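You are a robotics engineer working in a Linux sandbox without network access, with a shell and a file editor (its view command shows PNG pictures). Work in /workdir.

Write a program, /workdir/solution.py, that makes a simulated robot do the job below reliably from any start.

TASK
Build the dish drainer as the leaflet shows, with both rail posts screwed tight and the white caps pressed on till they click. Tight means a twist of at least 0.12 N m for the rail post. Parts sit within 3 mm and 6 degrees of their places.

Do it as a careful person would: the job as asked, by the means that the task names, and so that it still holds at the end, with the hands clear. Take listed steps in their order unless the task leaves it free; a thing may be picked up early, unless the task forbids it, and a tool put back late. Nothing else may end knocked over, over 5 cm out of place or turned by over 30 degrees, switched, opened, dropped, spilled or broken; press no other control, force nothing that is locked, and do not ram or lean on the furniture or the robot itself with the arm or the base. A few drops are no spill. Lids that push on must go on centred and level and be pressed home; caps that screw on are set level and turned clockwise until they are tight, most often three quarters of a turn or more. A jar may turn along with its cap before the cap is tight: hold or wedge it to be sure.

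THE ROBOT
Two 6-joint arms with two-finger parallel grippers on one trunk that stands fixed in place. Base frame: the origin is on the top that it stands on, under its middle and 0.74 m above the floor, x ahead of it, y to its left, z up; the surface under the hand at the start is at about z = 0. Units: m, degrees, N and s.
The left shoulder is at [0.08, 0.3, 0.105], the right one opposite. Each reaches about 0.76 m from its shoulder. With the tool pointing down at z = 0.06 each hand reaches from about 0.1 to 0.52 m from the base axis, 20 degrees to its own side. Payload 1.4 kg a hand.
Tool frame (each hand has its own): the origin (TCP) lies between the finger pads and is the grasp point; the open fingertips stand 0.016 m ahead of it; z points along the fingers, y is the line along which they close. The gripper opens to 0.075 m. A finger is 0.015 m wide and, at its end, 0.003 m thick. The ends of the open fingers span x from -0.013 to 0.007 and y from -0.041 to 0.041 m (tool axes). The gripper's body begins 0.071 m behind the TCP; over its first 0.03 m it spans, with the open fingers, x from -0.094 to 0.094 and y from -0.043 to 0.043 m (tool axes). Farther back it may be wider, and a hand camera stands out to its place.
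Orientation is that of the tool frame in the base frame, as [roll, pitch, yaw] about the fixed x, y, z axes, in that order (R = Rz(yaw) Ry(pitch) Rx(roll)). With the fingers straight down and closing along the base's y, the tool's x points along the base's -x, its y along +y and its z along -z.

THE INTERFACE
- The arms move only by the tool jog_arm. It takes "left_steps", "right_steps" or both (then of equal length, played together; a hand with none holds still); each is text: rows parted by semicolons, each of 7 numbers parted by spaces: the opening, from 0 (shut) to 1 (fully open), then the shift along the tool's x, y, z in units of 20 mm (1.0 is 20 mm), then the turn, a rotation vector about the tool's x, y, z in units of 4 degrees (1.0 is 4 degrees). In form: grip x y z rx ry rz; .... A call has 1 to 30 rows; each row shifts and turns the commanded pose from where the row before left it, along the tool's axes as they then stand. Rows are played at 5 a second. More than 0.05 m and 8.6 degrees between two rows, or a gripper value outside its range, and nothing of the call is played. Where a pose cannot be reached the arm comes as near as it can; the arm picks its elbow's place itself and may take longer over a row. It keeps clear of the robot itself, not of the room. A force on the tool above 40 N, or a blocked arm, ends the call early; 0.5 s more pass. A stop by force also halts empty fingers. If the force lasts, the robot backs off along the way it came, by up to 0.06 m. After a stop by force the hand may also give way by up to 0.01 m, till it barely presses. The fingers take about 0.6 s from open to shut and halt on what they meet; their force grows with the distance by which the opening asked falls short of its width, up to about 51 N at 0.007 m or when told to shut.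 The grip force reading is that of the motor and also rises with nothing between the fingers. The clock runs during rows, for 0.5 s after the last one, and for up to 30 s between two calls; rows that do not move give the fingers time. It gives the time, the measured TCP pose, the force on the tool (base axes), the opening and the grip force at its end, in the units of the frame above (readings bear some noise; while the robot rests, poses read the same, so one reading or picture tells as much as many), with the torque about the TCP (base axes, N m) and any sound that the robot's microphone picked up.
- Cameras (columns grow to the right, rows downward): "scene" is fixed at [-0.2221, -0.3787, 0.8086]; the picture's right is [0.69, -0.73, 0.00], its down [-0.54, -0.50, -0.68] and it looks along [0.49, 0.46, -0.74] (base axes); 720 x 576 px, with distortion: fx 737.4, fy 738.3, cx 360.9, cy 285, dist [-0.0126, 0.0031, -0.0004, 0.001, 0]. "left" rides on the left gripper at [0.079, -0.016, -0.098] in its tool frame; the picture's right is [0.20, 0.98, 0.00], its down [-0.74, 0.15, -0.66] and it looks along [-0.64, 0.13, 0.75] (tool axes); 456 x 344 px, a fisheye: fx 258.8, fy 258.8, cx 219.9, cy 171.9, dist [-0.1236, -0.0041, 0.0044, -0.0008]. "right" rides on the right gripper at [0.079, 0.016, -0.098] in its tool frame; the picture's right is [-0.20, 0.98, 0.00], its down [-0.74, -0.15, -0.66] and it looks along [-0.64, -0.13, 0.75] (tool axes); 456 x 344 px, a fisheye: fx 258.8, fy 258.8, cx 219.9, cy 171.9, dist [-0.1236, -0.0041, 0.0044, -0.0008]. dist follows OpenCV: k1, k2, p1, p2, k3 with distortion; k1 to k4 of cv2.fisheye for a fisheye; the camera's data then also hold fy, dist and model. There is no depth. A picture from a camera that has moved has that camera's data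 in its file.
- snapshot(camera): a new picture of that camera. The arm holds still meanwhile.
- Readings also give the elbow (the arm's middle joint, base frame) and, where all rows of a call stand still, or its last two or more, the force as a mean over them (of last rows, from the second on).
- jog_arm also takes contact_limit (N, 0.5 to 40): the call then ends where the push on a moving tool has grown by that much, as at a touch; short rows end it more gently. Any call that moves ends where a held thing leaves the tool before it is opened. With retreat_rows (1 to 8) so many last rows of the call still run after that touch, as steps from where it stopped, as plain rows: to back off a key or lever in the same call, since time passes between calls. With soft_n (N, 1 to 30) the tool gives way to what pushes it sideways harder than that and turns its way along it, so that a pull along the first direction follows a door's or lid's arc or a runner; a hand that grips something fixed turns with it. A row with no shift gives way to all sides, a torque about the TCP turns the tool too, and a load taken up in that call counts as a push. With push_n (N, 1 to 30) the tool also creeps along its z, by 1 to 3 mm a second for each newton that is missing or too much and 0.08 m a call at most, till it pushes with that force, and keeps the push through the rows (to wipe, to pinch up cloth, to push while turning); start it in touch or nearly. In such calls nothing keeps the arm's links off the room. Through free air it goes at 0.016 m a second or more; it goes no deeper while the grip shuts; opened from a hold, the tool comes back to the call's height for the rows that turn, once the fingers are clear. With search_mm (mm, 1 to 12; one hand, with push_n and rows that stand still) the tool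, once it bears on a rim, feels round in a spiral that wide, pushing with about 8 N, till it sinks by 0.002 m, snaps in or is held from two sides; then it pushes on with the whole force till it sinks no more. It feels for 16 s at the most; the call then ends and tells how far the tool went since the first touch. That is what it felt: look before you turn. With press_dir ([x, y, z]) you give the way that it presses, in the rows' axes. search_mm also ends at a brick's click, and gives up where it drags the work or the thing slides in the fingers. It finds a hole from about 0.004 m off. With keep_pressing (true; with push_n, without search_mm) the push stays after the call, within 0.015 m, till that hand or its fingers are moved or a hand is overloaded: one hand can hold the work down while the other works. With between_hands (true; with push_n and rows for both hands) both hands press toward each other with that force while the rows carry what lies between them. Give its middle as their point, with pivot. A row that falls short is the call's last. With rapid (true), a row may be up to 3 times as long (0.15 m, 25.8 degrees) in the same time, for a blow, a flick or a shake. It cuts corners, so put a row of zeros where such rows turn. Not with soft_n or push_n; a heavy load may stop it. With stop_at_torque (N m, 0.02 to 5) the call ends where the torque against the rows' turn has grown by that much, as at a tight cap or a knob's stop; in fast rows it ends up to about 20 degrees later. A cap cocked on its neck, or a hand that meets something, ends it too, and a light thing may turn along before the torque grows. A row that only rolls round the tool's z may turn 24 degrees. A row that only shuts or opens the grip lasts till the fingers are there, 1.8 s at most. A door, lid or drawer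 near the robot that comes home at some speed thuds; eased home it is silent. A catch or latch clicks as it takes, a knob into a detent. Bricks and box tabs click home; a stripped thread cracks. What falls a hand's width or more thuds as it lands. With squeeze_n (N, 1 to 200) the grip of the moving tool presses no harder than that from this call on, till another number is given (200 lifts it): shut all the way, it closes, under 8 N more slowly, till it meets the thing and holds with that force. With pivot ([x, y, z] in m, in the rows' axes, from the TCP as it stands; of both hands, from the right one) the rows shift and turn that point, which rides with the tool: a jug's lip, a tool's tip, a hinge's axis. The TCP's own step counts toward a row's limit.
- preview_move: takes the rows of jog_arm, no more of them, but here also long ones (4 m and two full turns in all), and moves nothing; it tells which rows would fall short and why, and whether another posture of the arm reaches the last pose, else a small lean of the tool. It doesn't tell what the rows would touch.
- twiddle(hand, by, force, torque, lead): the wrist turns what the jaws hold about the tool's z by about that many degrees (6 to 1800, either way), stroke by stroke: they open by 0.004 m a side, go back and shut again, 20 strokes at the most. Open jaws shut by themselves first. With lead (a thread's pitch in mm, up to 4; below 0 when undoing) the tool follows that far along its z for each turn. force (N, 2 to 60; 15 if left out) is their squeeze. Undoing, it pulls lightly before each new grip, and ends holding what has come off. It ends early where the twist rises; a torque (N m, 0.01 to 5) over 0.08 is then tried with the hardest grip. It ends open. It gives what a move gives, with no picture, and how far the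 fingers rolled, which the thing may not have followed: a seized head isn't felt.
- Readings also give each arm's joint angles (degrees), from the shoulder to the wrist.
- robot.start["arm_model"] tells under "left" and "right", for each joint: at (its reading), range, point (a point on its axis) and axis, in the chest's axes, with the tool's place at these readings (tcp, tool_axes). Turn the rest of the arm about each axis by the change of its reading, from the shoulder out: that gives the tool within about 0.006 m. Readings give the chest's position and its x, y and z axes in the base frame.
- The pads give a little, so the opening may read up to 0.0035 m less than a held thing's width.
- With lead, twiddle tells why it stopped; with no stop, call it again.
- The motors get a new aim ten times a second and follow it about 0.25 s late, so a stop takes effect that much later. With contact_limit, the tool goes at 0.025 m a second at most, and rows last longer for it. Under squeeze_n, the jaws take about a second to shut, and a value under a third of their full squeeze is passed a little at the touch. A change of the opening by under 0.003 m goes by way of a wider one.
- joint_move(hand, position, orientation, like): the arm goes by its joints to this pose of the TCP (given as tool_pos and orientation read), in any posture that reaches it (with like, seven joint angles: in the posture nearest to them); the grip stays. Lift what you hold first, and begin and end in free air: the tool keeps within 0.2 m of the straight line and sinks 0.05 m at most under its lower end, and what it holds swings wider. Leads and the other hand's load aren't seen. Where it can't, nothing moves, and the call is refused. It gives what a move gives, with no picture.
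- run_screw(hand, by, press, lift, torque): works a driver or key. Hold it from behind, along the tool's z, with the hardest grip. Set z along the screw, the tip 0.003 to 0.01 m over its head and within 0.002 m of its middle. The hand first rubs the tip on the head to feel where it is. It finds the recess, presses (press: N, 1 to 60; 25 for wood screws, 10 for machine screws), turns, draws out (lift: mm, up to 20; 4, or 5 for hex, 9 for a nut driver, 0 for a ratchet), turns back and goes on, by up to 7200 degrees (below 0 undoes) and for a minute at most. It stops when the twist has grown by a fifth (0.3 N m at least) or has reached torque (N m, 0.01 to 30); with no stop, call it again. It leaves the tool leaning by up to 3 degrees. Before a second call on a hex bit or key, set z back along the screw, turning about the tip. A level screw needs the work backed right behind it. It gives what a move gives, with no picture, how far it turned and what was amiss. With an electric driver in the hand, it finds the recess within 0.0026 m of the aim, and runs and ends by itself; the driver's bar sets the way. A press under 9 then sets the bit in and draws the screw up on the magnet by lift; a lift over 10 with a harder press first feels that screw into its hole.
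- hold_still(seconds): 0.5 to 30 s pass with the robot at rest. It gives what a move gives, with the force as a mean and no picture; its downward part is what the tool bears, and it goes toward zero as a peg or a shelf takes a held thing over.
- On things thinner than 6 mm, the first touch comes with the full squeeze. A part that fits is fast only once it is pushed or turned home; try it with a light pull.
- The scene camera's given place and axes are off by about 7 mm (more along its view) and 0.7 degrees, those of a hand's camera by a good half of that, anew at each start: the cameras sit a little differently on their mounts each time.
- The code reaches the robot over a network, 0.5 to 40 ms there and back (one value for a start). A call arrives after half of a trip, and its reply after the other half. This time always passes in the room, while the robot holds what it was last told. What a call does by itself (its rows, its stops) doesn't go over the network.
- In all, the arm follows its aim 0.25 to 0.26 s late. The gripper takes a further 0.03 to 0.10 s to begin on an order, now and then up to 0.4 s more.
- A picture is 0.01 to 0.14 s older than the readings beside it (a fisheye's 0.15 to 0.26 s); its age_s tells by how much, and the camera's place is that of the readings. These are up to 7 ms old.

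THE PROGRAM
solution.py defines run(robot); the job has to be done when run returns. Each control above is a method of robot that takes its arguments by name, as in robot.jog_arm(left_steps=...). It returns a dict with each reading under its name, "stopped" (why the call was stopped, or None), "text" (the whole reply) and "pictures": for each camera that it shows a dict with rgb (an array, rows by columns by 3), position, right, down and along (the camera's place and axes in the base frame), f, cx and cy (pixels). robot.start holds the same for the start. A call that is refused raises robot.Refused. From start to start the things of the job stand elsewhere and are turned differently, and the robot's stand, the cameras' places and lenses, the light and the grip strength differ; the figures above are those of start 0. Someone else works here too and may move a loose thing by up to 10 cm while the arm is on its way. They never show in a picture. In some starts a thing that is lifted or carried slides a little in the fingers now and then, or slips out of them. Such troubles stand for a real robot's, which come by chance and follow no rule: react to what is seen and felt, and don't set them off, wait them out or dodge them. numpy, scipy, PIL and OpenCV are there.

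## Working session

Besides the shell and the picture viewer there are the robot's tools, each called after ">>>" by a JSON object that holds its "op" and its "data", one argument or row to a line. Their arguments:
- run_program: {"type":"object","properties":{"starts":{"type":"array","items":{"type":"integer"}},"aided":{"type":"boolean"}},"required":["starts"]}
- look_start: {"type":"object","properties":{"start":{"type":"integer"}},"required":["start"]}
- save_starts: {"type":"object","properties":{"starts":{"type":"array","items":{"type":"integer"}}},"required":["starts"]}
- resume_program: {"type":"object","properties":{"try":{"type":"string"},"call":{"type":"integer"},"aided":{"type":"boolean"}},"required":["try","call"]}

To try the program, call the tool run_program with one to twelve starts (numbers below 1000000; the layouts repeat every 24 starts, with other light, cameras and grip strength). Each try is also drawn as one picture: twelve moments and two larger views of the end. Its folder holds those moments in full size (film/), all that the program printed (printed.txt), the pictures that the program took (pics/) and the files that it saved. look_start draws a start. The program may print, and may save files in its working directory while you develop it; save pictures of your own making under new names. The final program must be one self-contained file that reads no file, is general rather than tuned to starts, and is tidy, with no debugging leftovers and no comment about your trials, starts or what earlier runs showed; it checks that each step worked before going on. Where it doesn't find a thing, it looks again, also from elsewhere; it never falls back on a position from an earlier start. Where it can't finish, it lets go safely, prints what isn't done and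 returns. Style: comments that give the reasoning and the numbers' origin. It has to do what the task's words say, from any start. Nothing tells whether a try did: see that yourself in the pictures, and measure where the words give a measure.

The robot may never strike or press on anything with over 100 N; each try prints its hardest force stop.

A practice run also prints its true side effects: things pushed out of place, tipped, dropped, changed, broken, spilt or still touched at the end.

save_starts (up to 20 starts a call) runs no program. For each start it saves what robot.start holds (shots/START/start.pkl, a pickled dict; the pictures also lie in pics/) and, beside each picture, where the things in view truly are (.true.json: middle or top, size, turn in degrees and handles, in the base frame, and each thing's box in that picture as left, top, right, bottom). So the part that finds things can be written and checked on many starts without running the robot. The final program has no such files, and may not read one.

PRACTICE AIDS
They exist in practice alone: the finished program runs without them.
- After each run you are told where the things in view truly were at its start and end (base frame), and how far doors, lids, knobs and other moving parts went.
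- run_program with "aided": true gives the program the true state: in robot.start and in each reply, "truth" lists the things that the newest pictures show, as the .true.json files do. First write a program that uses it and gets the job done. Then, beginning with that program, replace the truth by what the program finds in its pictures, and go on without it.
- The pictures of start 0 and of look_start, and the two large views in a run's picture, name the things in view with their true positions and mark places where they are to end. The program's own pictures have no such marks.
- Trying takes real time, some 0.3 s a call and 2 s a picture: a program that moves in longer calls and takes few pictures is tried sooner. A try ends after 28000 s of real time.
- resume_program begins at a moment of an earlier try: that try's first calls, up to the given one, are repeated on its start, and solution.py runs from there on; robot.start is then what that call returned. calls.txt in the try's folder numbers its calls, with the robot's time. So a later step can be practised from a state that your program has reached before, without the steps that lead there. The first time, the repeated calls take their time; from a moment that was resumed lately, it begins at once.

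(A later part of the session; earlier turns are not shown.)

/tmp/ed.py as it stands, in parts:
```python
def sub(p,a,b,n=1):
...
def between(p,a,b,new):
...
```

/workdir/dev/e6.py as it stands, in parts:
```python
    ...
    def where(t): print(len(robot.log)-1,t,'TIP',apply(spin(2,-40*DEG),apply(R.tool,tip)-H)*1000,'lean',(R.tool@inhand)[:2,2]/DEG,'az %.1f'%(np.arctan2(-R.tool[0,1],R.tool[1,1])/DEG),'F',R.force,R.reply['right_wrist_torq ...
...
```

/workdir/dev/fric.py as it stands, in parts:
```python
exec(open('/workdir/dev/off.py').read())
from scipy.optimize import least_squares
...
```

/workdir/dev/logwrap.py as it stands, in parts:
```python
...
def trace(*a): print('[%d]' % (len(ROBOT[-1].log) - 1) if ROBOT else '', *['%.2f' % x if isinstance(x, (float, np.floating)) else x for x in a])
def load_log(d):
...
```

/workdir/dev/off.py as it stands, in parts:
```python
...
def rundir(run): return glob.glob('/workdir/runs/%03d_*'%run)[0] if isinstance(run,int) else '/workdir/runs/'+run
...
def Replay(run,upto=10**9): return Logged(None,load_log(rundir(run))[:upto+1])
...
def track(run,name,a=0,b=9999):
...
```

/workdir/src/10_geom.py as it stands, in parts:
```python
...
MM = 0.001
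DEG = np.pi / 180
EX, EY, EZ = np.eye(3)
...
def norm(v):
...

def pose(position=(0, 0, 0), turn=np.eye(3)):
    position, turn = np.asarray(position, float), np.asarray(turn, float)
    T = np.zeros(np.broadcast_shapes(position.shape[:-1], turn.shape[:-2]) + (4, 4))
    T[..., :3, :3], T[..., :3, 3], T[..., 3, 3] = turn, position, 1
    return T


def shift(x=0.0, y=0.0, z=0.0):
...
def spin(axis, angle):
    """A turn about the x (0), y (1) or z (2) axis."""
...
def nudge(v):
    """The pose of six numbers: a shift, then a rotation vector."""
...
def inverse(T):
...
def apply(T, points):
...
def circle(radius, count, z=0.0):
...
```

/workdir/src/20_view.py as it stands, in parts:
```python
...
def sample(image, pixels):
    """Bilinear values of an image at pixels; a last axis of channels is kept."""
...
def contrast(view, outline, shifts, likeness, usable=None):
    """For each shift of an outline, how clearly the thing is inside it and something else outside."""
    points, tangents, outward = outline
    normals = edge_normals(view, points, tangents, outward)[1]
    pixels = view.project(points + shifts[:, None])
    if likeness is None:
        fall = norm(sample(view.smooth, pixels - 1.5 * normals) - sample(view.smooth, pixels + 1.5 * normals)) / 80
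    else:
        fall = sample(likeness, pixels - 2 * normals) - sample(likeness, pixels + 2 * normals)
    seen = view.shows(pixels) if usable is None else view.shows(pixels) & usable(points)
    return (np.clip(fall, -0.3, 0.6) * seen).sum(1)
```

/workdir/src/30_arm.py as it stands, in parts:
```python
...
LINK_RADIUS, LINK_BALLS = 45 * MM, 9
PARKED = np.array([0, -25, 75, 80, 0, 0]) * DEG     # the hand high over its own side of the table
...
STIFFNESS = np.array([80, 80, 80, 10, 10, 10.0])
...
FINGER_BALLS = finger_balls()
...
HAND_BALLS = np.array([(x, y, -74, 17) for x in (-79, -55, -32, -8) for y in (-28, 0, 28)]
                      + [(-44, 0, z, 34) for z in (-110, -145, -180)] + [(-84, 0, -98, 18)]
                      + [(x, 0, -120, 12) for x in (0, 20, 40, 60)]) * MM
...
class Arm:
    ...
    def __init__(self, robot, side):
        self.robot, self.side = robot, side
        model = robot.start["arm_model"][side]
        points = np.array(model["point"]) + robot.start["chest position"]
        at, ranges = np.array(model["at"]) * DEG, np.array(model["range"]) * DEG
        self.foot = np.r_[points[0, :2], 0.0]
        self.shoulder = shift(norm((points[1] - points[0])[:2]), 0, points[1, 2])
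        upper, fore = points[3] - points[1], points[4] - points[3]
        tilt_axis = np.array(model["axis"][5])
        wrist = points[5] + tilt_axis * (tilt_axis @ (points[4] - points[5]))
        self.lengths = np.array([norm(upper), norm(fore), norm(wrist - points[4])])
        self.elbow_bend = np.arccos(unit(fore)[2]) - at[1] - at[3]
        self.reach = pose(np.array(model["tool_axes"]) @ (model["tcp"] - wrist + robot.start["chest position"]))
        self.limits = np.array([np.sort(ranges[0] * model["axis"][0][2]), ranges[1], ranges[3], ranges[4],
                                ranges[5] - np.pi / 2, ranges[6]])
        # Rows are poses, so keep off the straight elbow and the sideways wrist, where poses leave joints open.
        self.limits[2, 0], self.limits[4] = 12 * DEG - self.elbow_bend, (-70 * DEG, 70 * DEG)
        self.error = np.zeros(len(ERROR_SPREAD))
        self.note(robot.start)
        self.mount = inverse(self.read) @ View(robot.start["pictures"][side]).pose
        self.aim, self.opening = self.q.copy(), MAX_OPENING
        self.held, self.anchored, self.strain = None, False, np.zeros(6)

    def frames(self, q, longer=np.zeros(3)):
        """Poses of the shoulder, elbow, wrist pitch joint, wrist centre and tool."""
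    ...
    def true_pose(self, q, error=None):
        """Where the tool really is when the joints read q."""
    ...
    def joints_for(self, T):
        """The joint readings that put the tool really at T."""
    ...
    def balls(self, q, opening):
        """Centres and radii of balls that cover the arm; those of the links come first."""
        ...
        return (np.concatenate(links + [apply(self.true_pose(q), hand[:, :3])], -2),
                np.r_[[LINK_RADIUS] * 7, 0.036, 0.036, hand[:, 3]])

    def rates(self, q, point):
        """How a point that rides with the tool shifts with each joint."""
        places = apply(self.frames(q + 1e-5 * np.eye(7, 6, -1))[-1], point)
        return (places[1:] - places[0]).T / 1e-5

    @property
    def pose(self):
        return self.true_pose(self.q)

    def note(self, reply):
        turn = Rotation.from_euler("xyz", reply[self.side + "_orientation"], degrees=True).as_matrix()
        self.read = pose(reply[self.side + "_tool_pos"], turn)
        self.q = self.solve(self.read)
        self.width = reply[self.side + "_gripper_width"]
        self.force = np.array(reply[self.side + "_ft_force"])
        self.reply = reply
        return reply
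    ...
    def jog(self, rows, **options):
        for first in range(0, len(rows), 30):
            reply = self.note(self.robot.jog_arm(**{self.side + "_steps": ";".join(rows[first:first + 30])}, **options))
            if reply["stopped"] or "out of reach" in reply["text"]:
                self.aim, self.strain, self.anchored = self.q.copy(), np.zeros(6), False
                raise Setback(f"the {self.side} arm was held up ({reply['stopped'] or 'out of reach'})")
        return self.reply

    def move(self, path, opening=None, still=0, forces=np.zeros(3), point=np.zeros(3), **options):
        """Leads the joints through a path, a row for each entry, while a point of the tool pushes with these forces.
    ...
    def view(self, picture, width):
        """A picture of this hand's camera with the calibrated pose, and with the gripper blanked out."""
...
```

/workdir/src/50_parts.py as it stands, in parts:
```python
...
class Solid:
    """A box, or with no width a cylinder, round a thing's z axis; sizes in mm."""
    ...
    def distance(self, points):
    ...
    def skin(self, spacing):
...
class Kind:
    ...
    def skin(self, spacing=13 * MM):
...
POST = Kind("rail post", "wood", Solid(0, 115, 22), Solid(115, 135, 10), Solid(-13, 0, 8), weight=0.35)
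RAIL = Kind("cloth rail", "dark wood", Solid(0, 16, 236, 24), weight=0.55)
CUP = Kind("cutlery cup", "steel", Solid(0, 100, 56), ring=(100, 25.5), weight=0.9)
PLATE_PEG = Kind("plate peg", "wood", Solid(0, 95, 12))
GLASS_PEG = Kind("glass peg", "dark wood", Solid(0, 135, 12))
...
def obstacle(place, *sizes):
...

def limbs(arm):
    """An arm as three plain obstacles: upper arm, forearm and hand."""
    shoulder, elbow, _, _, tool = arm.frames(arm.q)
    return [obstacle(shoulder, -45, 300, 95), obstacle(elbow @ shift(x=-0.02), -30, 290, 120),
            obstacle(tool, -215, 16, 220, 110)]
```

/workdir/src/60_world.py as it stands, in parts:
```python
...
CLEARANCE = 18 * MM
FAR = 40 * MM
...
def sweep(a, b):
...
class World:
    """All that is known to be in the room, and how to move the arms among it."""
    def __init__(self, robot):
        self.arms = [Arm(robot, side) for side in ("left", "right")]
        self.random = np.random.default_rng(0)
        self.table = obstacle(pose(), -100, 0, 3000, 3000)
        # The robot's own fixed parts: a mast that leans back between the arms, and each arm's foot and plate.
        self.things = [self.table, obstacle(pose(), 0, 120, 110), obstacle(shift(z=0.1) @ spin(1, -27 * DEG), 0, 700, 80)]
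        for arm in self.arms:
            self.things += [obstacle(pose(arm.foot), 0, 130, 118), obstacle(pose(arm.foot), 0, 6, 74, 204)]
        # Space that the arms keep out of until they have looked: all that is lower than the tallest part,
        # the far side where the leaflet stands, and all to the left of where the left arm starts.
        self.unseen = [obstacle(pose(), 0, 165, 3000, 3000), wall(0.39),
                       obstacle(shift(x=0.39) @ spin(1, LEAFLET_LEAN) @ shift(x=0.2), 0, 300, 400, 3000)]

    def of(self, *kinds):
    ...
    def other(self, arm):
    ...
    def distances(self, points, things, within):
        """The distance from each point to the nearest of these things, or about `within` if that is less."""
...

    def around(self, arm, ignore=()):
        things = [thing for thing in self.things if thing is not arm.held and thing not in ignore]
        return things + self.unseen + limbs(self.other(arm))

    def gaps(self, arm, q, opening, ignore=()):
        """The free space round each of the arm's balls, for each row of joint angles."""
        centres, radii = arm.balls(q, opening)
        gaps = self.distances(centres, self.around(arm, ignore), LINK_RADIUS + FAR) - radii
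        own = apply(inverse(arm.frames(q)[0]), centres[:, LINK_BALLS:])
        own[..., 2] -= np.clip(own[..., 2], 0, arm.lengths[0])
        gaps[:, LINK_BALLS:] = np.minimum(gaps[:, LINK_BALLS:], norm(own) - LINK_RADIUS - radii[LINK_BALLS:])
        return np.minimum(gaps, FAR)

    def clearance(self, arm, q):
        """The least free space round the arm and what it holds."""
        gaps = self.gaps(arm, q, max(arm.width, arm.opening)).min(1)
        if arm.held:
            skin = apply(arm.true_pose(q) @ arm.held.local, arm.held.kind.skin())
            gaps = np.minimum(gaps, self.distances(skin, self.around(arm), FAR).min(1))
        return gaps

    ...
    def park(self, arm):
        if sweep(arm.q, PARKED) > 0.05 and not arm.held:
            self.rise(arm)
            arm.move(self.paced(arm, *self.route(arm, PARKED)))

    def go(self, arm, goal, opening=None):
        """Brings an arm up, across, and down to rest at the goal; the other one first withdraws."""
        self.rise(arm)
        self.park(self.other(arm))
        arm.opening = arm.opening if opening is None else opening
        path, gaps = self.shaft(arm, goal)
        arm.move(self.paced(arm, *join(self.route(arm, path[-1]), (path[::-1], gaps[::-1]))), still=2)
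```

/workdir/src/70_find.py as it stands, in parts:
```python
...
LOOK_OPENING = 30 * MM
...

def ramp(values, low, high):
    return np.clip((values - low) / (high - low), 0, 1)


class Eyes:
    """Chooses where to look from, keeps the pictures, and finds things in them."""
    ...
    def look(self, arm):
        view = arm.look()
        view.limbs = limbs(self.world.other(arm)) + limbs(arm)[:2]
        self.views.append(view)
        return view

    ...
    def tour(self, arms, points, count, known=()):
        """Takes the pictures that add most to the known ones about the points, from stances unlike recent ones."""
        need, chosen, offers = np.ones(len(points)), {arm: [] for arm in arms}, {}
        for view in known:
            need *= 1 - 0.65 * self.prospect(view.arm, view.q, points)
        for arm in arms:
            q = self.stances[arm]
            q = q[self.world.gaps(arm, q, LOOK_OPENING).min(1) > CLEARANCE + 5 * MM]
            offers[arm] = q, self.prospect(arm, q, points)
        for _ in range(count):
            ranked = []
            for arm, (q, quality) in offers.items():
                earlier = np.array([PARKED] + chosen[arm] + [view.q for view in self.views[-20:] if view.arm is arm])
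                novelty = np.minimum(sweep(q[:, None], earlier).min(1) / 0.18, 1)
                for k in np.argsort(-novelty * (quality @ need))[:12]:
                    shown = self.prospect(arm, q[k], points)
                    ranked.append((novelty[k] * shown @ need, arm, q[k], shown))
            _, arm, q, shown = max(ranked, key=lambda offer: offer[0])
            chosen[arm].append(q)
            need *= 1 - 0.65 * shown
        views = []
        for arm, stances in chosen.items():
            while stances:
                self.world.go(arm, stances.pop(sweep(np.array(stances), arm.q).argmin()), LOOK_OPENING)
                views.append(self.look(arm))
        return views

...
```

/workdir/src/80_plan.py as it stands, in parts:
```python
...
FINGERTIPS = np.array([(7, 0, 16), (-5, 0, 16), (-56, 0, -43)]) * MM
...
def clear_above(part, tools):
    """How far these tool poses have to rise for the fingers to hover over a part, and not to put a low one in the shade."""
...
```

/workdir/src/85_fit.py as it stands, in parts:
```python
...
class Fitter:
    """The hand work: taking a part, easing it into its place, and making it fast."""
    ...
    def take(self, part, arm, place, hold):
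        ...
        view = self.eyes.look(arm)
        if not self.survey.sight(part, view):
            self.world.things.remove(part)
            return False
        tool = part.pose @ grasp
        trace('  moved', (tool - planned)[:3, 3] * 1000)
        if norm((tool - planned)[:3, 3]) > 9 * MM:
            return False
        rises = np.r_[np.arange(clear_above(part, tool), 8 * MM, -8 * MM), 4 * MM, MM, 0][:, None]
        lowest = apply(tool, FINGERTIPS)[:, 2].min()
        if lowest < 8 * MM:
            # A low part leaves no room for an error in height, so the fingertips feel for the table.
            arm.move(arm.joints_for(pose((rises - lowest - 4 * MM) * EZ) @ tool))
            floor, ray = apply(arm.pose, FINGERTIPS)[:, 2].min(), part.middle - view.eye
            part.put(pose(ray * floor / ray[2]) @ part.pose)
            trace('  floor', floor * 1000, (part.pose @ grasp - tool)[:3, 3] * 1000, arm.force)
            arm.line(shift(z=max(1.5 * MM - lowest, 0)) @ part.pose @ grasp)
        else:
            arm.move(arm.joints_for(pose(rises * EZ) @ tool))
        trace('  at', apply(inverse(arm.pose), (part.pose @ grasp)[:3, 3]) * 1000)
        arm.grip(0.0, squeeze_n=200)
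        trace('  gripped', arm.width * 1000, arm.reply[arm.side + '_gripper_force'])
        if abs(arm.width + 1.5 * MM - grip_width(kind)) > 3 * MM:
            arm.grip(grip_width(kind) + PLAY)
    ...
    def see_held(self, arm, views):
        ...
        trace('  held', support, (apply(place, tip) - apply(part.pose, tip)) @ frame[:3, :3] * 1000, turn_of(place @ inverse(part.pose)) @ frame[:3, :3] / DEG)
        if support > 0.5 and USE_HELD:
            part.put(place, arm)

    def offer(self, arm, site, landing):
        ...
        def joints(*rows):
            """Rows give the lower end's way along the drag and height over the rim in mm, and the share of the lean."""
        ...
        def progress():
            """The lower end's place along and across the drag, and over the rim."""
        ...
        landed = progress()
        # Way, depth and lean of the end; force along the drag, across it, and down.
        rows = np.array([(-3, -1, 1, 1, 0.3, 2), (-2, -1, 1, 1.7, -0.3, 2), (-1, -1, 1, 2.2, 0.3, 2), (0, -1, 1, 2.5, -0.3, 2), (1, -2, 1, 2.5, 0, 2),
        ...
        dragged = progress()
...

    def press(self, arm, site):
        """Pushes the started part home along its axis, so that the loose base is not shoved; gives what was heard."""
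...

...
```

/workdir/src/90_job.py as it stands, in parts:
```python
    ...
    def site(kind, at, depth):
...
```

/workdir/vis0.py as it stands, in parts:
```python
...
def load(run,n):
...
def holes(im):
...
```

```bash
cd /workdir && cat > /tmp/e.py <<'E'
exec(open('/workdir/dev/off.py').read())
import re,collections
D=sum([pickle.load(open(f'runs/021_start{s}/prev.pkl','rb')) for s in (0,1)],[])
c=collections.Counter(re.sub(r'-?[0-9.]+','#',t.replace('left','X').replace('right','X'))[:260] for _,_,t in D)
for k,v in c.most_common(8): print(v,repr(k))
E
python3 /tmp/e.py; cat runs/021_start0/out.txt
```

```text
548 'every row is in reach'
400 'X hand would fall short: row # (row #: joint # at its end (# is at the shoulder); short by # m and # degrees; another posture of the arm reaches the last pose)'
237 "X hand would fall short: row # (row #: the arm would meet the robot's body; short by # m and # degrees; no clear posture reaches the last pose from here; it does with the tool turned by [#, #, #] degrees about the base axes)"
176 "X hand would fall short: row # (row #: the arm would meet the robot's body; short by # m and # degrees; no clear posture reaches the last pose from here)"
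166 'X hand would fall short: row # (row #: joint # at its end (# is at the shoulder); short by # m and # degrees; no clear posture reaches the last pose from here; it does with the tool turned by [#, #, #] degrees about the base axes)'
155 'X hand would fall short: row # (row #: joint # at its end (# is at the shoulder); short by # m and # degrees; no clear posture reaches the last pose from here)'
94 "X hand would fall short: row # (row #: the arm would meet the robot's body; short by # m and # degrees; another posture of the arm reaches the last pose)"
9 'X hand would fall short: row # (row #: the arm would meet the other arm; short by # m and # degrees; no clear posture reaches the last pose from here; it does with the tool turned by [#, #, #] degrees about the base axes)'
left 450
right 450
real 222 cpu 4
```

```bash
cd /workdir && cat > /tmp/e.py <<'E'
exec(open('/workdir/dev/off.py').read())
D=sum([pickle.load(open(f'runs/021_start{s}/prev.pkl','rb')) for s in (0,1)],[])
w=World(Replay('021_start0'));w.unseen=[]
for a in w.arms: a.q=PARKED
rows=[];Y=[];Q=[]
for a in w.arms:
    q=np.array([x for s,x,t in D if s==a.side]);y=np.array([0 if 'every' in t else 1 if 'another' in t else 2 if 'body' in t or 'other arm' in t else 3 for s,x,t in D if s==a.side])
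    c,r=a.balls(q,0.04);k=w.arms.index(a)
    parts=[w.things[1],w.things[2],w.things[3+2*k],w.things[4+2*k],w.things[5-2*k],w.things[6-2*k]]
    G_=[(w.distances(c,[p],0.3)-r) for p in parts]
    for g in G_[2:4]: g[:,:LINK_BALLS]=1
    own=apply(inverse(a.frames(q)[0]),c);own[...,2]-=np.clip(own[...,2],0,a.lengths[0]);g=norm(own)-LINK_RADIUS-r;g[:,:LINK_BALLS]=1;G_.append(g)
    G_.append(w.distances(c,limbs(w.other(a)),.3)-r)
    rows.append(np.stack(G_,1));Y.append(y);Q.append(q)
X=np.concatenate(rows)*1000;Y=np.concatenate(Y);Q=np.concatenate(Q)
names='mastdrum mast ownfoot ownplate otherfoot otherplate upper otherarm'.split()
M=X.min(2);near=M.argmin(1)
for k,n in enumerate(names):
    print(n)
    for lo in range(-25,36,5):
        s=(near==k)&(M[:,k]>=lo)&(M[:,k]<lo+5)
        if s.sum(): print('  ',lo,np.bincount(Y[s],minlength=4),'balls bad',sorted(set(X[s&(Y>=2),k].argmin(1).tolist()))[:14] if lo>=0 else '')
pickle.dump((X,Y,Q),open('/tmp/xy.pkl','wb'))
E
python3 /tmp/e.py
```

```text
mastdrum
   -25 [ 3  1 12  7] balls bad 
   -20 [14  4 19  5] balls bad 
   -15 [ 9  6  8 11] balls bad 
   -10 [8 3 6 8] balls bad 
   -5 [ 8 11  5  1] balls bad 
   0 [15  5  4  2] balls bad [9, 30, 57, 60, 91]
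   5 [23  5  1  2] balls bad [8, 30, 62]
   10 [23 10  0  1] balls bad [91]
   15 [30 10  0  0] balls bad []
   20 [20  8  0  0] balls bad []
   25 [23  5  0  0] balls bad []
   30 [17  8  1  0] balls bad [56]
   35 [5 1 0 0] balls bad []
mast
   -25 [ 1 14 17 11] balls bad 
   -20 [ 2 24  7 10] balls bad 
   -15 [ 3 16 13  5] balls bad 
   -10 [ 5 28  3  5] balls bad 
   -5 [ 4 29  2  2] balls bad 
   0 [ 7 14  4  1] balls bad [8, 57, 87, 91]
   5 [ 2 16  1  0] balls bad [8]
   10 [ 2 14  1  1] balls bad [8, 9]
   15 [ 3 21  1  0] balls bad [8]
   20 [ 2 18  0  0] balls bad []
   25 [2 8 1 0] balls bad [8]
   30 [ 3 10  0  0] balls bad []
ownfoot
   -25 [0 2 9 8] balls bad 
   -20 [ 0  0 13  6] balls bad 
   -15 [ 2  4 13  8] balls bad 
   -10 [ 3  7 12 12] balls bad 
   -5 [ 7 11  8  4] balls bad 
   0 [7 4 6 8] balls bad [9, 21, 52, 56, 57, 58, 59, 60, 62, 87, 88, 89, 91]
   5 [7 9 5 5] balls bad [9, 10, 12, 23, 31, 56, 58, 83]
   10 [9 4 4 5] balls bad [9, 12, 56, 60, 86, 87, 90, 91]
   15 [6 7 6 0] balls bad [9, 56, 90]
   20 [8 7 0 2] balls bad [10, 19]
   25 [8 2 0 0] balls bad []
   30 [7 5 0 0] balls bad []
   35 [1 0 0 0] balls bad []
ownplate
   -20 [0 0 1 0] balls bad 
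   -15 [0 0 0 1] balls bad 
   -10 [0 0 3 1] balls bad 
   -5 [0 2 6 4] balls bad 
   0 [0 0 3 6] balls bad [30, 32, 61, 62, 63, 66]
   5 [2 2 3 4] balls bad [30, 31, 61, 62]
   10 [1 0 6 5] balls bad [9, 31, 34, 38, 39, 61, 62]
   15 [3 4 6 8] balls bad [9, 30, 31, 32, 35, 56, 62, 66]
   20 [0 2 7 4] balls bad [9, 30, 31, 34, 38, 62, 63, 87]
   25 [5 1 1 4] balls bad [30, 56, 61, 62]
   30 [1 2 1 1] balls bad [61, 73]
otherfoot
   -25 [0 0 5 0] balls bad 
   -20 [0 0 2 0] balls bad 
   -15 [1 0 1 0] balls bad 
   -10 [2 0 3 3] balls bad 
   -5 [2 0 0 0] balls bad 
   0 [0 0 2 1] balls bad [8, 47, 57]
   5 [0 0 1 0] balls bad [89]
   10 [2 0 0 2] balls bad [8, 9]
   15 [2 0 0 1] balls bad [60]
   20 [3 0 1 0] balls bad [87]
   25 [1 0 1 0] balls bad [30]
   30 [1 0 1 0] balls bad [88]
   35 [1 0 0 0] balls bad []
otherplate
   -5 [0 0 1 1] balls bad 
   0 [0 0 1 0] balls bad [9]
   15 [1 1 0 0] balls bad []
   25 [1 0 1 0] balls bad [30]
   30 [3 0 0 1] balls bad [62]
upper
   -25 [ 0  0 22 18] balls bad 
   -20 [ 3  2 21 21] balls bad 
   -15 [ 8  1 20 16] balls bad 
   -10 [ 8 12 14 15] balls bad 
   -5 [ 4 10 11 10] balls bad 
   0 [ 6  5 15 17] balls bad [9, 13, 16, 19, 21, 55, 56, 60, 90, 91]
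   5 [15  8 18  9] balls bad [9, 18, 19, 21, 56, 57, 59, 60, 86, 88, 90, 91]
   10 [15 10 15 12] balls bad [9, 10, 12, 19, 21, 29, 57, 58, 59, 60, 86, 88, 90, 91]
   15 [14 12  4 15] balls bad [9, 12, 19, 21, 56, 58, 60, 91]
   20 [20 15  3  5] balls bad [21, 58, 60, 89, 90, 91]
   25 [18 13  0  4] balls bad [16, 18, 19, 90]
   30 [24 12  2  0] balls bad [60, 90]
   35 [4 4 0 0] balls bad []
otherarm
   -25 [ 0  0 11  2] balls bad 
   -20 [4 2 7 0] balls bad 
   -15 [3 2 4 0] balls bad 
   -10 [5 2 4 0] balls bad 
   -5 [5 3 6 2] balls bad 
   0 [7 3 2 1] balls bad [8]
   5 [11  2  1  0] balls bad [8]
   10 [6 2 1 0] balls bad [91]
   15 [15  1  2  0] balls bad [8]
   20 [9 6 0 0] balls bad []
   25 [5 1 0 0] balls bad []
   30 [6 2 0 0] balls bad []
```

```bash
cd /workdir && cat > /tmp/e.py <<'E'
exec(open('/workdir/dev/off.py').read())
X,Y,Q=pickle.load(open('/tmp/xy.pkl','rb'))
w=World(Replay('021_start0'));a=w.arms[0]
M=X.min(2);s=(M[:,[0,1,4,5,7]].min(1)>30)
q=Q[s];bad=Y[s]>=2;print(len(q),bad.sum())
c,r=a.balls(q,0.04);c=c[:,LINK_BALLS:]-a.foot;r=r[LINK_BALLS:]
F=a.frames(q);own=apply(inverse(F[0]),c+a.foot)
fing=np.arange(len(r))>=len(r)-2*len(FINGER_BALLS);cam=np.arange(len(r))==0
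def gap(p):
    Rf,Hf,ox,Ru,ux,ef,ec,z0,bx,by=np.array(p)*MM
    rr=r+ef*fing+ec*cam
    d=c-[ox,0,0];d=np.stack([np.maximum(np.abs(d[...,0])-abs(bx),0),np.maximum(np.abs(d[...,1])-abs(by),0),np.maximum(d[...,2]-Hf,0)],-1)
    o=own-[ux,0,0];o[...,2]-=np.clip(o[...,2],z0,a.lengths[0])
    return np.minimum((norm(d)-Rf-rr).min(1),(norm(o)-Ru-rr).min(1))*1000
def loss(p):
    g=gap(p);return np.log1p(np.exp(np.clip(np.where(bad,g,-g)/2,-30,30))).sum()
from scipy.optimize import minimize
for p0 in ([70,80,0,50,0,5,5,0,0,0],[40,60,0,55,0,10,5,0,30,50]):
  res=minimize(loss,p0,method='Powell',options=dict(xtol=.3,ftol=1e-3));g=gap(res.x);print(res.x,res.fun,((g>0)&bad).sum(),((g<0)&~bad).sum(),np.sort(g[bad])[-8:],np.sort(g[~bad])[:8])
E
python3 /tmp/e.py
```

```text
934 489
[ 61.23  87.31   1.07  -0.4    0.08  15.25 -18.86   0.     0.    24.34] 662.0021532829167 72 68 [ 18.31  18.31  20.23  20.47  22.26  27.48 239.74 267.58] [-38.75 -30.76 -27.61 -26.36 -25.53 -20.82 -19.84 -19.43]
[  5.81  64.07   0.53  21.1   42.88  -3.26 -29.76 -21.62  42.06 111.69] 322.7075682201945 43 41 [  8.96   8.97  11.23  12.1   15.46  20.54 176.64 203.59] [-20.53 -19.1  -14.93 -13.26 -12.75 -11.46  -9.47  -8.71]
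```

```bash
cd /workdir && cat >> /tmp/e.py <<'E'
print()
def gap(p):
    Rf,Hf,ox,Ru,ux,ef,ec,z0,bx,by,eb=np.array(p)*MM
    rr=r+ef*fing+ec*cam
    d=c-[ox,0,0];d=np.stack([np.abs(d[...,0])-abs(bx),np.abs(d[...,1])-abs(by),d[...,2]-Hf],-1)
    o=own-[ux,0,0];o[...,2]-=np.clip(o[...,2],z0,a.lengths[0])
    return np.minimum((norm(np.maximum(d,0))+np.minimum(d.max(-1),0)-Rf-rr).min(1),(norm(o)-Ru-rr).min(1))*1000
def loss(p):
    g=gap(p);return -np.log(0.02+1/(1+np.exp(np.clip(np.where(bad,g,-g)/1.5,-30,30)))).sum()
from scipy.optimize import differential_evolution
res=differential_evolution(loss,[(0,40),(20,100),(-20,20),(20,60),(-20,30),(-8,10),(-30,10),(-40,40),(15,60),(70,130),(0,1)],maxiter=50,popsize=8,seed=1);g=gap(res.x);print(res.x,res.fun,((g>0)&bad).sum(),((g<0)&~bad).sum(),np.sort(g[bad])[-12:],np.sort(g[~bad])[:8])
for p in ([0,60,0,40,0,0,0,0,48,112,0],[0,65,0,45,0,0,0,0,50,115,0],[0,55,0,45,0,0,0,0,45,110,0],[0,60,0,45,0,0,0,0,45,114,0]):
    g=gap(p);print(p,((g>1)&bad).sum(),((g>5)&bad).sum(),((g<1)&~bad).sum(),np.sort(g[bad])[-12:])
k=np.flatnonzero(bad&(g>4));print(np.c_[g[k],q[k]/DEG,Y[s][k]].round())
E
sed -i 's/^for p0 in .*/for p0 in ():/' /tmp/e.py; python3 /tmp/e.py
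```

```text
934 489

[  1.12  64.74  -0.28  27.24  30.     3.79 -29.6  -24.33  39.74 110.21   0.32] 228.73029303543206 43 40 [  7.9    8.93  10.18  11.66  11.7   13.73  14.24  15.3   15.41  21.65 182.98 210.24] [-16.51 -15.32 -15.25 -14.63 -12.85 -12.17 -11.26  -8.99]
[0, 60, 0, 40, 0, 0, 0, 0, 48, 112, 0] 103 75 95 [ 21.82  21.9   22.07  23.62  24.24  24.34  25.84  25.95  26.97  27.55 199.42 227.27]
[0, 65, 0, 45, 0, 0, 0, 0, 50, 115, 0] 70 44 129 [ 16.82  16.9   17.07  18.62  19.24  19.34  20.84  20.95  21.97  22.55 194.42 222.27]
[0, 55, 0, 45, 0, 0, 0, 0, 45, 110, 0] 100 61 107 [ 16.9   17.07  18.58  18.62  19.24  19.34  20.84  20.95  21.97  22.55 194.42 222.27]
[0, 60, 0, 45, 0, 0, 0, 0, 45, 114, 0] 85 54 114 [ 16.82  16.9   17.07  18.62  19.24  19.34  20.84  20.95  21.97  22.55 194.42 222.27]
[[   5. -148.  -35.  147.   66.  -36.  -87.    3.]
 [  14.  -29.  -37.  138.   77.  -10.   98.    3.]
 [  17.  131.  -33.  147.   65.   26.   86.    3.]
 [   7. -131.  -28.  148.   62.   -4.   54.    3.]
 [  15.   19.  -33.  148.   63.   13. -102.    2.]
 [  17. -170.  -32.  140.   71.   -1.  112.    3.]
 [   7.   14.  -36.  145.   66.   -8.  -60.    2.]
 [  17. -158.  -32.  142.   67.   -7.  -67.    3.]
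 [  13.  -45.  -37.  137.   79.   -3.  -73.    2.]
 [   6.  -52.  -22.  147.   72.  -53. -111.    3.]
 [   6. -133.  -34.  148.   64.    5.   67.    3.]
 [  15.   22.  -33.  144.   67.    9.   78.    2.]
 [  12. -104.  -29.  142.   77.   21.  -66.    2.]
 [  12. -157.   -1.  141.   70.  -15.   25.    3.]
 [   5.  -37.  -30.  161.   54.   27.  -80.    2.]
 [  14.    1.  -23.  140.   83.  -30.   55.    3.]
 [  12.   45.   -4.  139.   73.  -14.   25.    2.]
 [   7.  -42.  -38.  140.   78.   -4.   79.    3.]
 [  13.  -44.  -25.  139.   78.   15.  -51.    2.]
 [   6.  -57.  -38.  146.   69.  -26.   98.    3.]
 [  10.  139.  -30.  148.   64.    5.  -66.    3.]
 [   9.   47.  -33.  146.   66.   -1.  112.    2.]
 [   4. -154.  -38.  142.   76.   -2.  -81.    3.]
 [   5.  -26.  -35.  146.   70.  -35.  -93.    2.]
 [   6.   34.  -37.  143.   74.   -6.  -84.    2.]
 [ 194.  -83.   37.   79.   62.  -13.   97.    3.]
 [   5. -162.  -41.  139.   75.   -9.  -53.    3.]
 [   4.    4.  -36.  156.   59.  -16.   95.    2.]
 [   4.  134.  -42.  151.   61.   21.   64.    3.]
 [  21.  -22.  -34.  146.   66.   33.   85.    2.]
 [  19.  164.  -31.  149.   61.   10.   79.    3.]
 [   5.   66.  -39.  139.   78.   20.   84.    3.]
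 [  13.   42.  -59.  138.   80.   26.   49.    3.]
 [  21.    1.  -30.  147.   63.    2.   77.    2.]
 [  15.  -11.  -35.  140.   76.    9.  -87.    2.]
 [   4.  -24.  -33.  149.   63.    2.   66.    2.]
 [   9. -117.  -24.  145.   70.  -29. -112.    3.]
 [  22.  162.  -30.  147.   63.   -1.   90.    3.]
 [ 222.   84.   34.   88.   34.   55.   61.    2.]
 [   5.    4.  -17.  144.   68.  -11.   35.    2.]
 [  15.    7.  -37.  155.   54.  -21.  113.    2.]
 [   7.  155.  -40.  149.   62.   17.   60.    3.]
 [  19.   32.  -20.  147.   61.  -12.   54.    2.]
 [  23.  126.  -25.  146.   49.    6.   30.    2.]
 [  15.  127.  -28.  147.   68.  -33.   78.    3.]
 [   4. -141.  -32.  150.   69.  -29. -105.    3.]
 [   5.  -55.  -39.  140.   80.   13.  -86.    2.]
 [   5.  145.  -31.  144.   71.    7.  -61.    3.]
 [  13.    8.  -26.  139.   69.   -1.   23.    2.]
 [  13.   18.  -33.  152.   43.   11.   31.    2.]
 [   5.   37.  -33.  148.   63.   -3.  -58.    2.]
 [  10.  142.  -20.  150.   61.   14.  -52.    3.]
 [  16.  163.  -30.  148.   64.  -11.   79.    3.]
 [  10.  -55.  -22.  142.   59.    0.   22.    2.]
 [   7.  136.  -30.  146.   63.    5.   78.    3.]
 [  11.    0.  -37.  137.   82.   -4. -111.    2.]
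 [  14.  132.  -35.  143.   65.  -11.  -57.    3.]
 [   9.   31.  -35.  147.   67.    9.   84.    2.]
 [   8.  -90.  -21.  139.   61.    1.   21.    2.]
 [  11.   13.  -29.  148.   60.   -0.  -44.    2.]
 [  13.   99.  -51.  148.   61.   41.   59.    3.]
 [   5.    6.  -28.  151.   64.  -17.   64.    2.]
 [  19. -141.  -34.  151.   43.   14.   33.    3.]]
```

```bash
cd /workdir && python3 - <<'E'
s=open('/tmp/e.py').read();s=s[:s.index('def gap')]
exec(s)
for Rb,Rf,box in ((66,45,(96,228,66)),(66,50,(96,228,66)),(66,66,(96,228,66)),(60,60,(96,232,70)),(66,50,(96,234,72))):
    o=own.copy();o[...,2]-=np.clip(o[...,2],0,a.lengths[0])
    g1=(norm(o)-np.where(fing|cam,Rf,Rb)*MM-r).min(1);g2=(Solid(0,box[2],box[0],box[1]).distance(c)-r).min(1);g3=(Solid(0,130,100).distance(c)-r).min(1)
    g=np.minimum(np.minimum(g1,g2),g3)*1000
    print(Rb,Rf,box,((g>1)&bad).sum(),((g>5)&bad).sum(),((g<1)&~bad).sum(),np.sort(g[bad])[-12:])
E
```

```text
934 489
66 45 (96, 228, 66) 12 4 147 [  1.37   1.79   1.94   2.09   2.39   2.4    2.84   3.05   5.25   6.15 173.42 201.27]
66 50 (96, 228, 66) 12 4 161 [  1.37   1.79   1.94   2.09   2.39   2.4    2.84   3.05   5.25   6.15 173.42 201.27]
66 66 (96, 228, 66) 6 2 234 [ -1.07  -0.45  -0.16  -0.05   0.65   0.97   1.29   1.37   1.55   2.33 173.42 201.27]
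60 60 (96, 232, 70) 17 6 205 [  2.76   2.82   3.58   3.62   4.24   4.34   5.84   5.95   6.97   7.55 179.42 207.27]
66 50 (96, 234, 72) 11 3 172 [  0.15   1.77   1.79   1.94   2.09   2.31   2.4    3.05   3.86   5.25 173.42 201.27]
```

```bash
cd /workdir
cat > /tmp/e.py <<'E'
exec(open('/workdir/dev/off.py').read())
track('020_start9','cloth rail')
track('020_start13','rail post',45,66)
track('020_start13','drainer base',45,66)
track('020_start0','drainer base',148,175)
log=load_log(rundir('020_start8'))
print([ (i,[(t['name'],t['centre']) for t in log[i][2].get('truth',[]) if t['name']=='plate peg' and t['centre'][1]<.3]) for i in range(72,82)])
E
python3 /tmp/e.py | cut -c1-900
```

```text
5 (164.0, 99.0, 8.0, -86.0)
268 (214.0, 15.0, 8.0, -87.0)
45 (317.0, 69.0, 14.0, 90.0)
60 (316.0, 66.0, 14.0, 90.0)
148 (374.0, 64.0, 14.0, -92.0)
170 (372.0, 63.0, 14.0, -93.0)
[(72, [('plate peg', [0.353, 0.15, 0.087])]), (73, [('plate peg', [0.355, 0.149, 0.074])]), (74, [('plate peg', [0.352, 0.151, 0.07])]), (75, [('plate peg', [0.36, 0.146, 0.058])]), (76, [('plate peg', [0.36, 0.146, 0.057])]), (77, [('plate peg', [0.36, 0.146, 0.058])]), (78, [('plate peg', [0.36, 0.145, 0.059])]), (79, [('plate peg', [0.36, 0.146, 0.057])]), (80, [('plate peg', [0.36, 0.146, 0.058])]), (81, [('plate peg', [0.36, 0.146, 0.058])])]
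```

```bash
cd /workdir && cp -r src /tmp/src_020 && cat > /tmp/e.py <<'E'
exec(open('/workdir/dev/ed.py').read())
# view: dark insides do not count
sub('20_view.py',"""        fall = norm(sample(view.smooth, pixels - 1.5 * normals) - sample(view.smooth, pixels + 1.5 * normals)) / 80
""","""        # Any edge counts, but for those that are much darker inside than the rest, such as the rims of holes.
        inside = sample(view.smooth, pixels - 1.5 * normals)
        fall = np.minimum(norm(inside - sample(view.smooth, pixels + 1.5 * normals)) / 80, 0.6)
        fall *= ramp(norm(inside) / (np.median(norm(inside), 1, keepdims=True) + 1), 0.5, 0.8)
""")
sub('70_find.py',"""def ramp(values, low, high):
    return np.clip((values - low) / (high - low), 0, 1)


""","")
sub('10_geom.py',"def pose(position","""def ramp(values, low, high):
    return np.clip((values - low) / (high - low), 0, 1)


def pose(position""")
# arm
sub('30_arm.py',"self.held, self.anchored, self.strain = None, False, np.zeros(6)","self.held, self.anchored, self.strain, self.heard = None, False, np.zeros(6), \"\"")
sub('30_arm.py',"""            if reply["stopped"] or""","""            self.heard += reply.get("heard") or ""
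            if reply["stopped"] or""")
sub('30_arm.py',"""    @property
    def pose(self):
        return self.true_pose(self.q)
""","""    def give(self, pushed, watched):
        \"\"\"How far one point of the tool gives way for each newton on another, as a matrix in base axes.\"\"\"
        return self.rates(self.q, watched) @ (self.rates(self.q, pushed) / STIFFNESS).T

    @property
    def pose(self):
        return self.true_pose(self.q)
""")
sub('50_parts.py','''def limbs(arm):
    """An arm as three plain obstacles: upper arm, forearm and hand."""
    shoulder, elbow, _, _, tool = arm.frames(arm.q)''','''def limbs(arm, q=PARKED):
    """An arm as three plain obstacles: upper arm, forearm and hand."""
    shoulder, elbow, _, _, tool = arm.frames(q)''')
sub('70_find.py',"limbs(arm)[:2]","limbs(arm, arm.q)[:2]")
# world
between('60_world.py',"        # The robot's own fixed parts","        # Space that the arms keep","""        # The robot's own fixed parts: a mast that leans back between the arms, and each arm's foot and plate.
        mast = shift(z=0.1) @ spin(1, -27 * DEG)
        self.things = [self.table, obstacle(pose(), 0, 120, 110), obstacle(mast, 0, 700, 96)]
        for arm in self.arms:
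            self.things += [obstacle(pose(arm.foot), 0, 130, 100), obstacle(pose(arm.foot), 0, 6, 74, 204)]
        # By its own readings, the robot also refuses to enter these spaces round them (mapped with preview_move).
        self.barred = [obstacle(pose(arm.foot), 0, 72, 96, 232) for arm in self.arms] + self.things[1:3]
""")
between('60_world.py',"    def gaps(self","    def clearance",'''    def gaps(self, arm, q, opening, ignore=()):
        """The free space round each of the arm's balls, for each row of joint angles."""
        centres, radii = arm.balls(q, opening)
        gaps = self.distances(centres, self.around(arm, ignore), LINK_RADIUS + FAR)
        shoulder, *_, tool = arm.frames(q)
        hand = apply(tool @ inverse(arm.true_pose(q)), centres[:, LINK_BALLS:])
        upper = apply(inverse(shoulder), hand)
        upper[..., 2] -= np.clip(upper[..., 2], 0, arm.lengths[0])
        upper = norm(upper) - LINK_RADIUS
        upper[:, 1:1 + len(HAND_BALLS)] -= 18 * MM
        gaps[:, LINK_BALLS:] = np.min([gaps[:, LINK_BALLS:], upper, self.distances(hand, self.barred, LINK_RADIUS + FAR)], 0)
        return np.minimum(gaps - radii, FAR)

''')
sub('60_world.py','''    def around(self, arm, ignore=()):
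''','''    def around(self, arm, ignore=()):
        """What an arm must keep off. One arm works at a time, and the other is parked meanwhile."""
''')
sub('60_world.py',"if sweep(arm.q, PARKED) > 0.05 and not arm.held:","if sweep(arm.q, PARKED) > 0.02:")
sub('60_world.py',"arm.opening = arm.opening if opening is None else opening","arm.opening = arm.opening if arm.held else opening")
sub('70_find.py',"q = q[self.world.gaps(arm, q, LOOK_OPENING).min(1) > CLEARANCE + 5 * MM]","q = q[self.world.clearance(arm, q) > CLEARANCE + 5 * MM]")
# offer
between('85_fit.py',"        # Way, depth and lean of the end;","    def press(",'''        # The soft wrist turns a push along the drag into a rise; the downward force has to outweigh that.
        ways, give = np.linspace(min(landed[0] / MM, -2), 2, 4 + int(max(-landed[0], 0) / (2 * MM)))[1:], arm.give(end, end)
        drag = np.minimum(1.3 + 0.6 * np.arange(len(ways)), 2.5)
        down = np.clip((drag * (give[2] @ toward) + 3 * MM) / give[2, 2], 2.5, 6)
        wiggle = (-1) ** np.arange(len(ways)) * 0.3
        arm.move(joints(*[(way, landed[2] / MM - 1, 1) for way in ways]), point=end, still=1,
                 forces=np.c_[drag, wiggle, down] @ [toward, across, -EZ])
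        dragged = progress()
        if dragged[0] > 9 * MM and dragged[2] > landed[2] - 2 * MM:
            return False
        # Way, depth and lean of the end; force along the drag, across it, and down.
        rows = np.array([(1, -3, 0.8, 2, 0.8, 4), (1, -4, 0.6, 2, -0.8, 4), (1, -5, 0.4, 2, 0.8, 4), (1, -6, 0.2, 1.5, -0.8, 4),
                         (0, -7, 0, 1, 0.8, 4), (0, -8, 0, 0, -0.8, 4), (0, -9, 0, 0, 0, 4)])
        arm.move(joints(*(rows[:, :3] + [0, landed[2] / MM, 0])), forces=rows[:, 3:] @ [toward, across, -EZ], point=end)
        stood = progress()
        return stood[2] < min(landed[2], MM) - 4.5 * MM and norm(stood[:2]) < 10 * MM

''')
between('85_fit.py',"        rises = np.r_[np.arange(clear","        trace('  at'",'''        floor = apply(part.pose, kind.skin())[:, 2].min()
        spare = apply(tool, FINGERTIPS)[:, 2].min() - floor
        # A low part leaves no room for an error in height, so the fingertips go on till they touch what it lies on.
        rises = np.r_[np.arange(clear_above(part, tool), 14 * MM, -7 * MM), np.array([11, 8, 5.5, 3, 1, 0]) * MM]
        arm.move(arm.joints_for(shift(z=rises - (spare + 2 * MM) * (spare < 8 * MM)) @ tool))
        trace('  tips', (apply(arm.pose, FINGERTIPS)[:, 2].min() - floor) * 1000, arm.force)
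''')
sub('85_fit.py'," and USE_HELD","")
E
python3 /tmp/e.py
cat > dev/j2.py <<'E'
def which(robot):
    im=np.asarray(robot.start['pictures']['scene']['rgb'],float)
    return min((np.abs(cv2.imread(f)[...,::-1]-im).mean(),int(f.split('/')[3])) for f in glob.glob('/workdir/shots/*/pics/000_scene.png'))[1]
def skip(job,goal):
    n=sum(p.fitted for p in job.world.of(goal.kind))
    return goal.kind in (POST,RAIL) or goal.kind is PLATE_PEG and n>=2 or goal.kind is GLASS_PEG and n>=1
def tz(arm):
    T=arm.reply.get('truth',[]); m=arm.held.middle
    t=min(T,key=lambda t:norm(np.array(t.get('centre',[9,9,9]))-m)); b=[x['centre'] for x in T if x['name']=='drainer base']
    return t['name'],t['centre'][2],b
def press(self, arm, site):
    part, kind = arm.held, arm.held.kind
    end, point = apply(part.pose, kind.low * EZ), apply(part.local, kind.low * EZ)
    left = max(end[2] - apply(site.pose, kind.low * EZ)[2], MM)
    upright = pose(end) @ nudge(np.r_[0, 0, 0, np.cross(part.pose[:3, 2], EZ)]) @ pose(-end) @ arm.pose
    path = arm.joints_for(shift(z=-left * np.array([0, 0.4, 0.7, 1, 1, 1, 1])) @ upright)
    trace('  give', norm(arm.give(point,np.zeros(3))[:,2])*1000, arm.give(point,point)[2,2]*1000, arm.heard, tz(arm)); arm.heard=''
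    for force in (1,4,8,12,16,22) if kind is not CUP else (1,8,14):
        forces = np.outer([0.3, 0.3, 0.4, 0.6, 0.8, 1, 1], -force * EZ) + np.r_[circle(1.0, 3), circle(1.0, 3), [np.zeros(3)]]
        try: arm.move(path, forces=forces, point=point)
        except Setback as e: trace(e, (part.pose - site.pose)[2, 3] * 1000, tz(arm)); return
        a=('F',force,(part.pose - site.pose)[2, 3] * 1000,arm.force[2],'stretch',norm((arm.frames(arm.aim)[-1]-arm.read)[:3,3])*1000,np.abs(arm.aim-arm.q).max()/DEG,tz(arm)[1],arm.heard);arm.heard=''
        arm.move(path[-2:], forces=np.outer([-0.5 * force, -1], EZ), point=point)
        before = part.pose[2, 3]
        arm.move(arm.joints_for(shift(z=np.array([3, 6, 9, 10]) * MM) @ arm.pose))
        trace(*a,'| pulled', (part.pose[2, 3] - before) * 1000, arm.force[2], tz(arm)[1:])
    arm.move(path[-3:], forces=-3 * EZ, point=point)
Fitter.press=press
E
./build.sh dev/j2.py; cat dev/mw.py | head -50; cat /tmp/b.py
```

```text
exec(open('/workdir/dev/mock.py').read())
CAPS={1:[(120,71),(33,109),(532,-104)],2:[(100,114),(435,-173),(375,-265)],6:[(137,-120),(70,42),(451,-153)],9:[(185,-169),(102,-8),(235,-220)],13:[(205,-135),(12,-195),(31,-78)],17:[(151,50),(206,-24),(211,146)],19:[(105,83),(140,206),(242,-226)],8:[(181,95),(60,86),(103,172)],11:[(183,-230),(207,86),(145,-25)],16:[(134,211),(555,-115),(220,-119)],22:[(157,170),(131,117),(110,-44)],23:[(380,-77),(230,12),(66,-51)],0:[(175,50),(120,-10),(210,-130)]}
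def mock_world(s):
    robot=Mock(s);w=World(robot);tr=truth(s)
    for a in w.arms: a.move(np.linspace(a.q,PARKED,11)[1:])
    P=lambda t,z=0:flat_pose(*t['centre'][:2],t['yaw']*DEG,z);get=lambda n:[t for t in tr if t['name']==n]
    base=w.add(Thing(BASE,P(get('drainer base')[0])));w.add(Thing(RAIL,P(get('cloth rail')[0])));w.add(Thing(CUP,P(get('cutlery cup')[0])))
    for kind,name in((LONG_HOLDER,'plate peg'),(SHORT_HOLDER,'glass peg')):
        ts=get(name);yaw=(ts[0]['yaw']+90)*DEG if ts else 0;c=apply(spin(2,-yaw),np.array([t['centre'] for t in ts] or [(.33,base.pose[1,3]-.25,0)]))
        o=(c[:,0].min()+.09,c[:,1].min()+.027) if kind is LONG_HOLDER else (c[:,0].min()+.05,c[0,1]-.025)
        T=spin(2,yaw)@shift(*o) if s!=20 or kind is LONG_HOLDER else flat_pose(.3,-.233,0)
        h=w.add(Thing(kind,T));w.things+=[Thing(k,T@pose(np.array(at)*MM),h) for k,at in SLOTS[kind]]
    for x,y in CAPS.get(s,[]): w.add(Thing(CAP,shift(x*MM,y*MM)))
    x=apply(base.pose,BASE.skin())[:,0].max()+.015
    w.add(Thing(LEAFLET,shift(x,base.pose[1,3]+{13:-.08,23:-.03,2:-.05,17:.04,19:.04}.get(s,0))@spin(1,LEAFLET_LEAN)))
    w.unseen=[wall(max(.44,.02+max(apply(t.pose,t.kind.skin())[:,1].max() for t in w.things if t.kind.colour)))]
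    return w,base
def goals(w,base):
    B=base.pose;far=lambda ks:sorted(ks,key=lambda k:-apply(B,HOLES[k])[0])
    for k in sorted(POST_HOLES,key=lambda k:-apply(B,HOLES[k])[1]): yield Site(POST,B@pose(HOLES[k]),base,.013,True)
    yield Site(RAIL,B@pose(HOLES[13:].mean(0)+.115*EZ),base,.02,True)
    yield Site(CUP,B@pose(RECESS-CUP_DEPTH*EZ),base,CUP_DEPTH,True)
    for row in(BACK_ROW,FRONT_ROW):
        for k in sorted(row,key=lambda k:apply(B,HOLES[k])[1]): yield Site(PLATE_PEG,B@pose(HOLES[k]-PEG_DEPTH*EZ),base,PEG_DEPTH,True)
    for k in far(GLASS_HOLES): yield Site(GLASS_PEG,B@pose(HOLES[k]-PEG_DEPTH*EZ),base,PEG_DEPTH,True)
    for g in sorted(w.of(GLASS_PEG),key=lambda g:-g.pose[0,3]): yield Site(CAP,g.pose@shift(z=.135-CAP_DEPTH),g,CAP_DEPTH,True)
def plan_all(s):
    w,base=mock_world(s);pl=Planner(w);o=[];t=time.time()
    for g in goals(w,base):
        parts=sorted([p for p in w.of(g.kind) if not p.fitted],key=lambda p:norm(p.middle[:2]-[.15,.05]))
        txt=g.kind.name.split()[-1][:2] if g.kind not in(PLATE_PEG,GLASS_PEG) else g.kind.name[0]
        for leg in range(3*bool(parts)):
            try: part,arm,place,hold,site=pl.plan(parts,g)
            except Setback: txt+=':FAIL';part,site=parts[0],g
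            else: txt+=':%s%d/%.0f'%(arm.side[0].upper(),round(np.arctan2(hold[0,2],-hold[2,2])/DEG),pl.cost)
            part.put(site.pose,site.parent);parts=[part]
            if site is g: part.fitted=True;break
        o.append(txt)
    print(s,*o,'%.0fs'%(time.time()-t),flush=True)
exec(open('/workdir/dev/off.py').read());exec(open('/workdir/dev/mw.py').read())
for s in (STARTS[int(sys.argv[1])::2] if len(sys.argv)==2 else map(int,sys.argv[2:])): plan_all(s)
```

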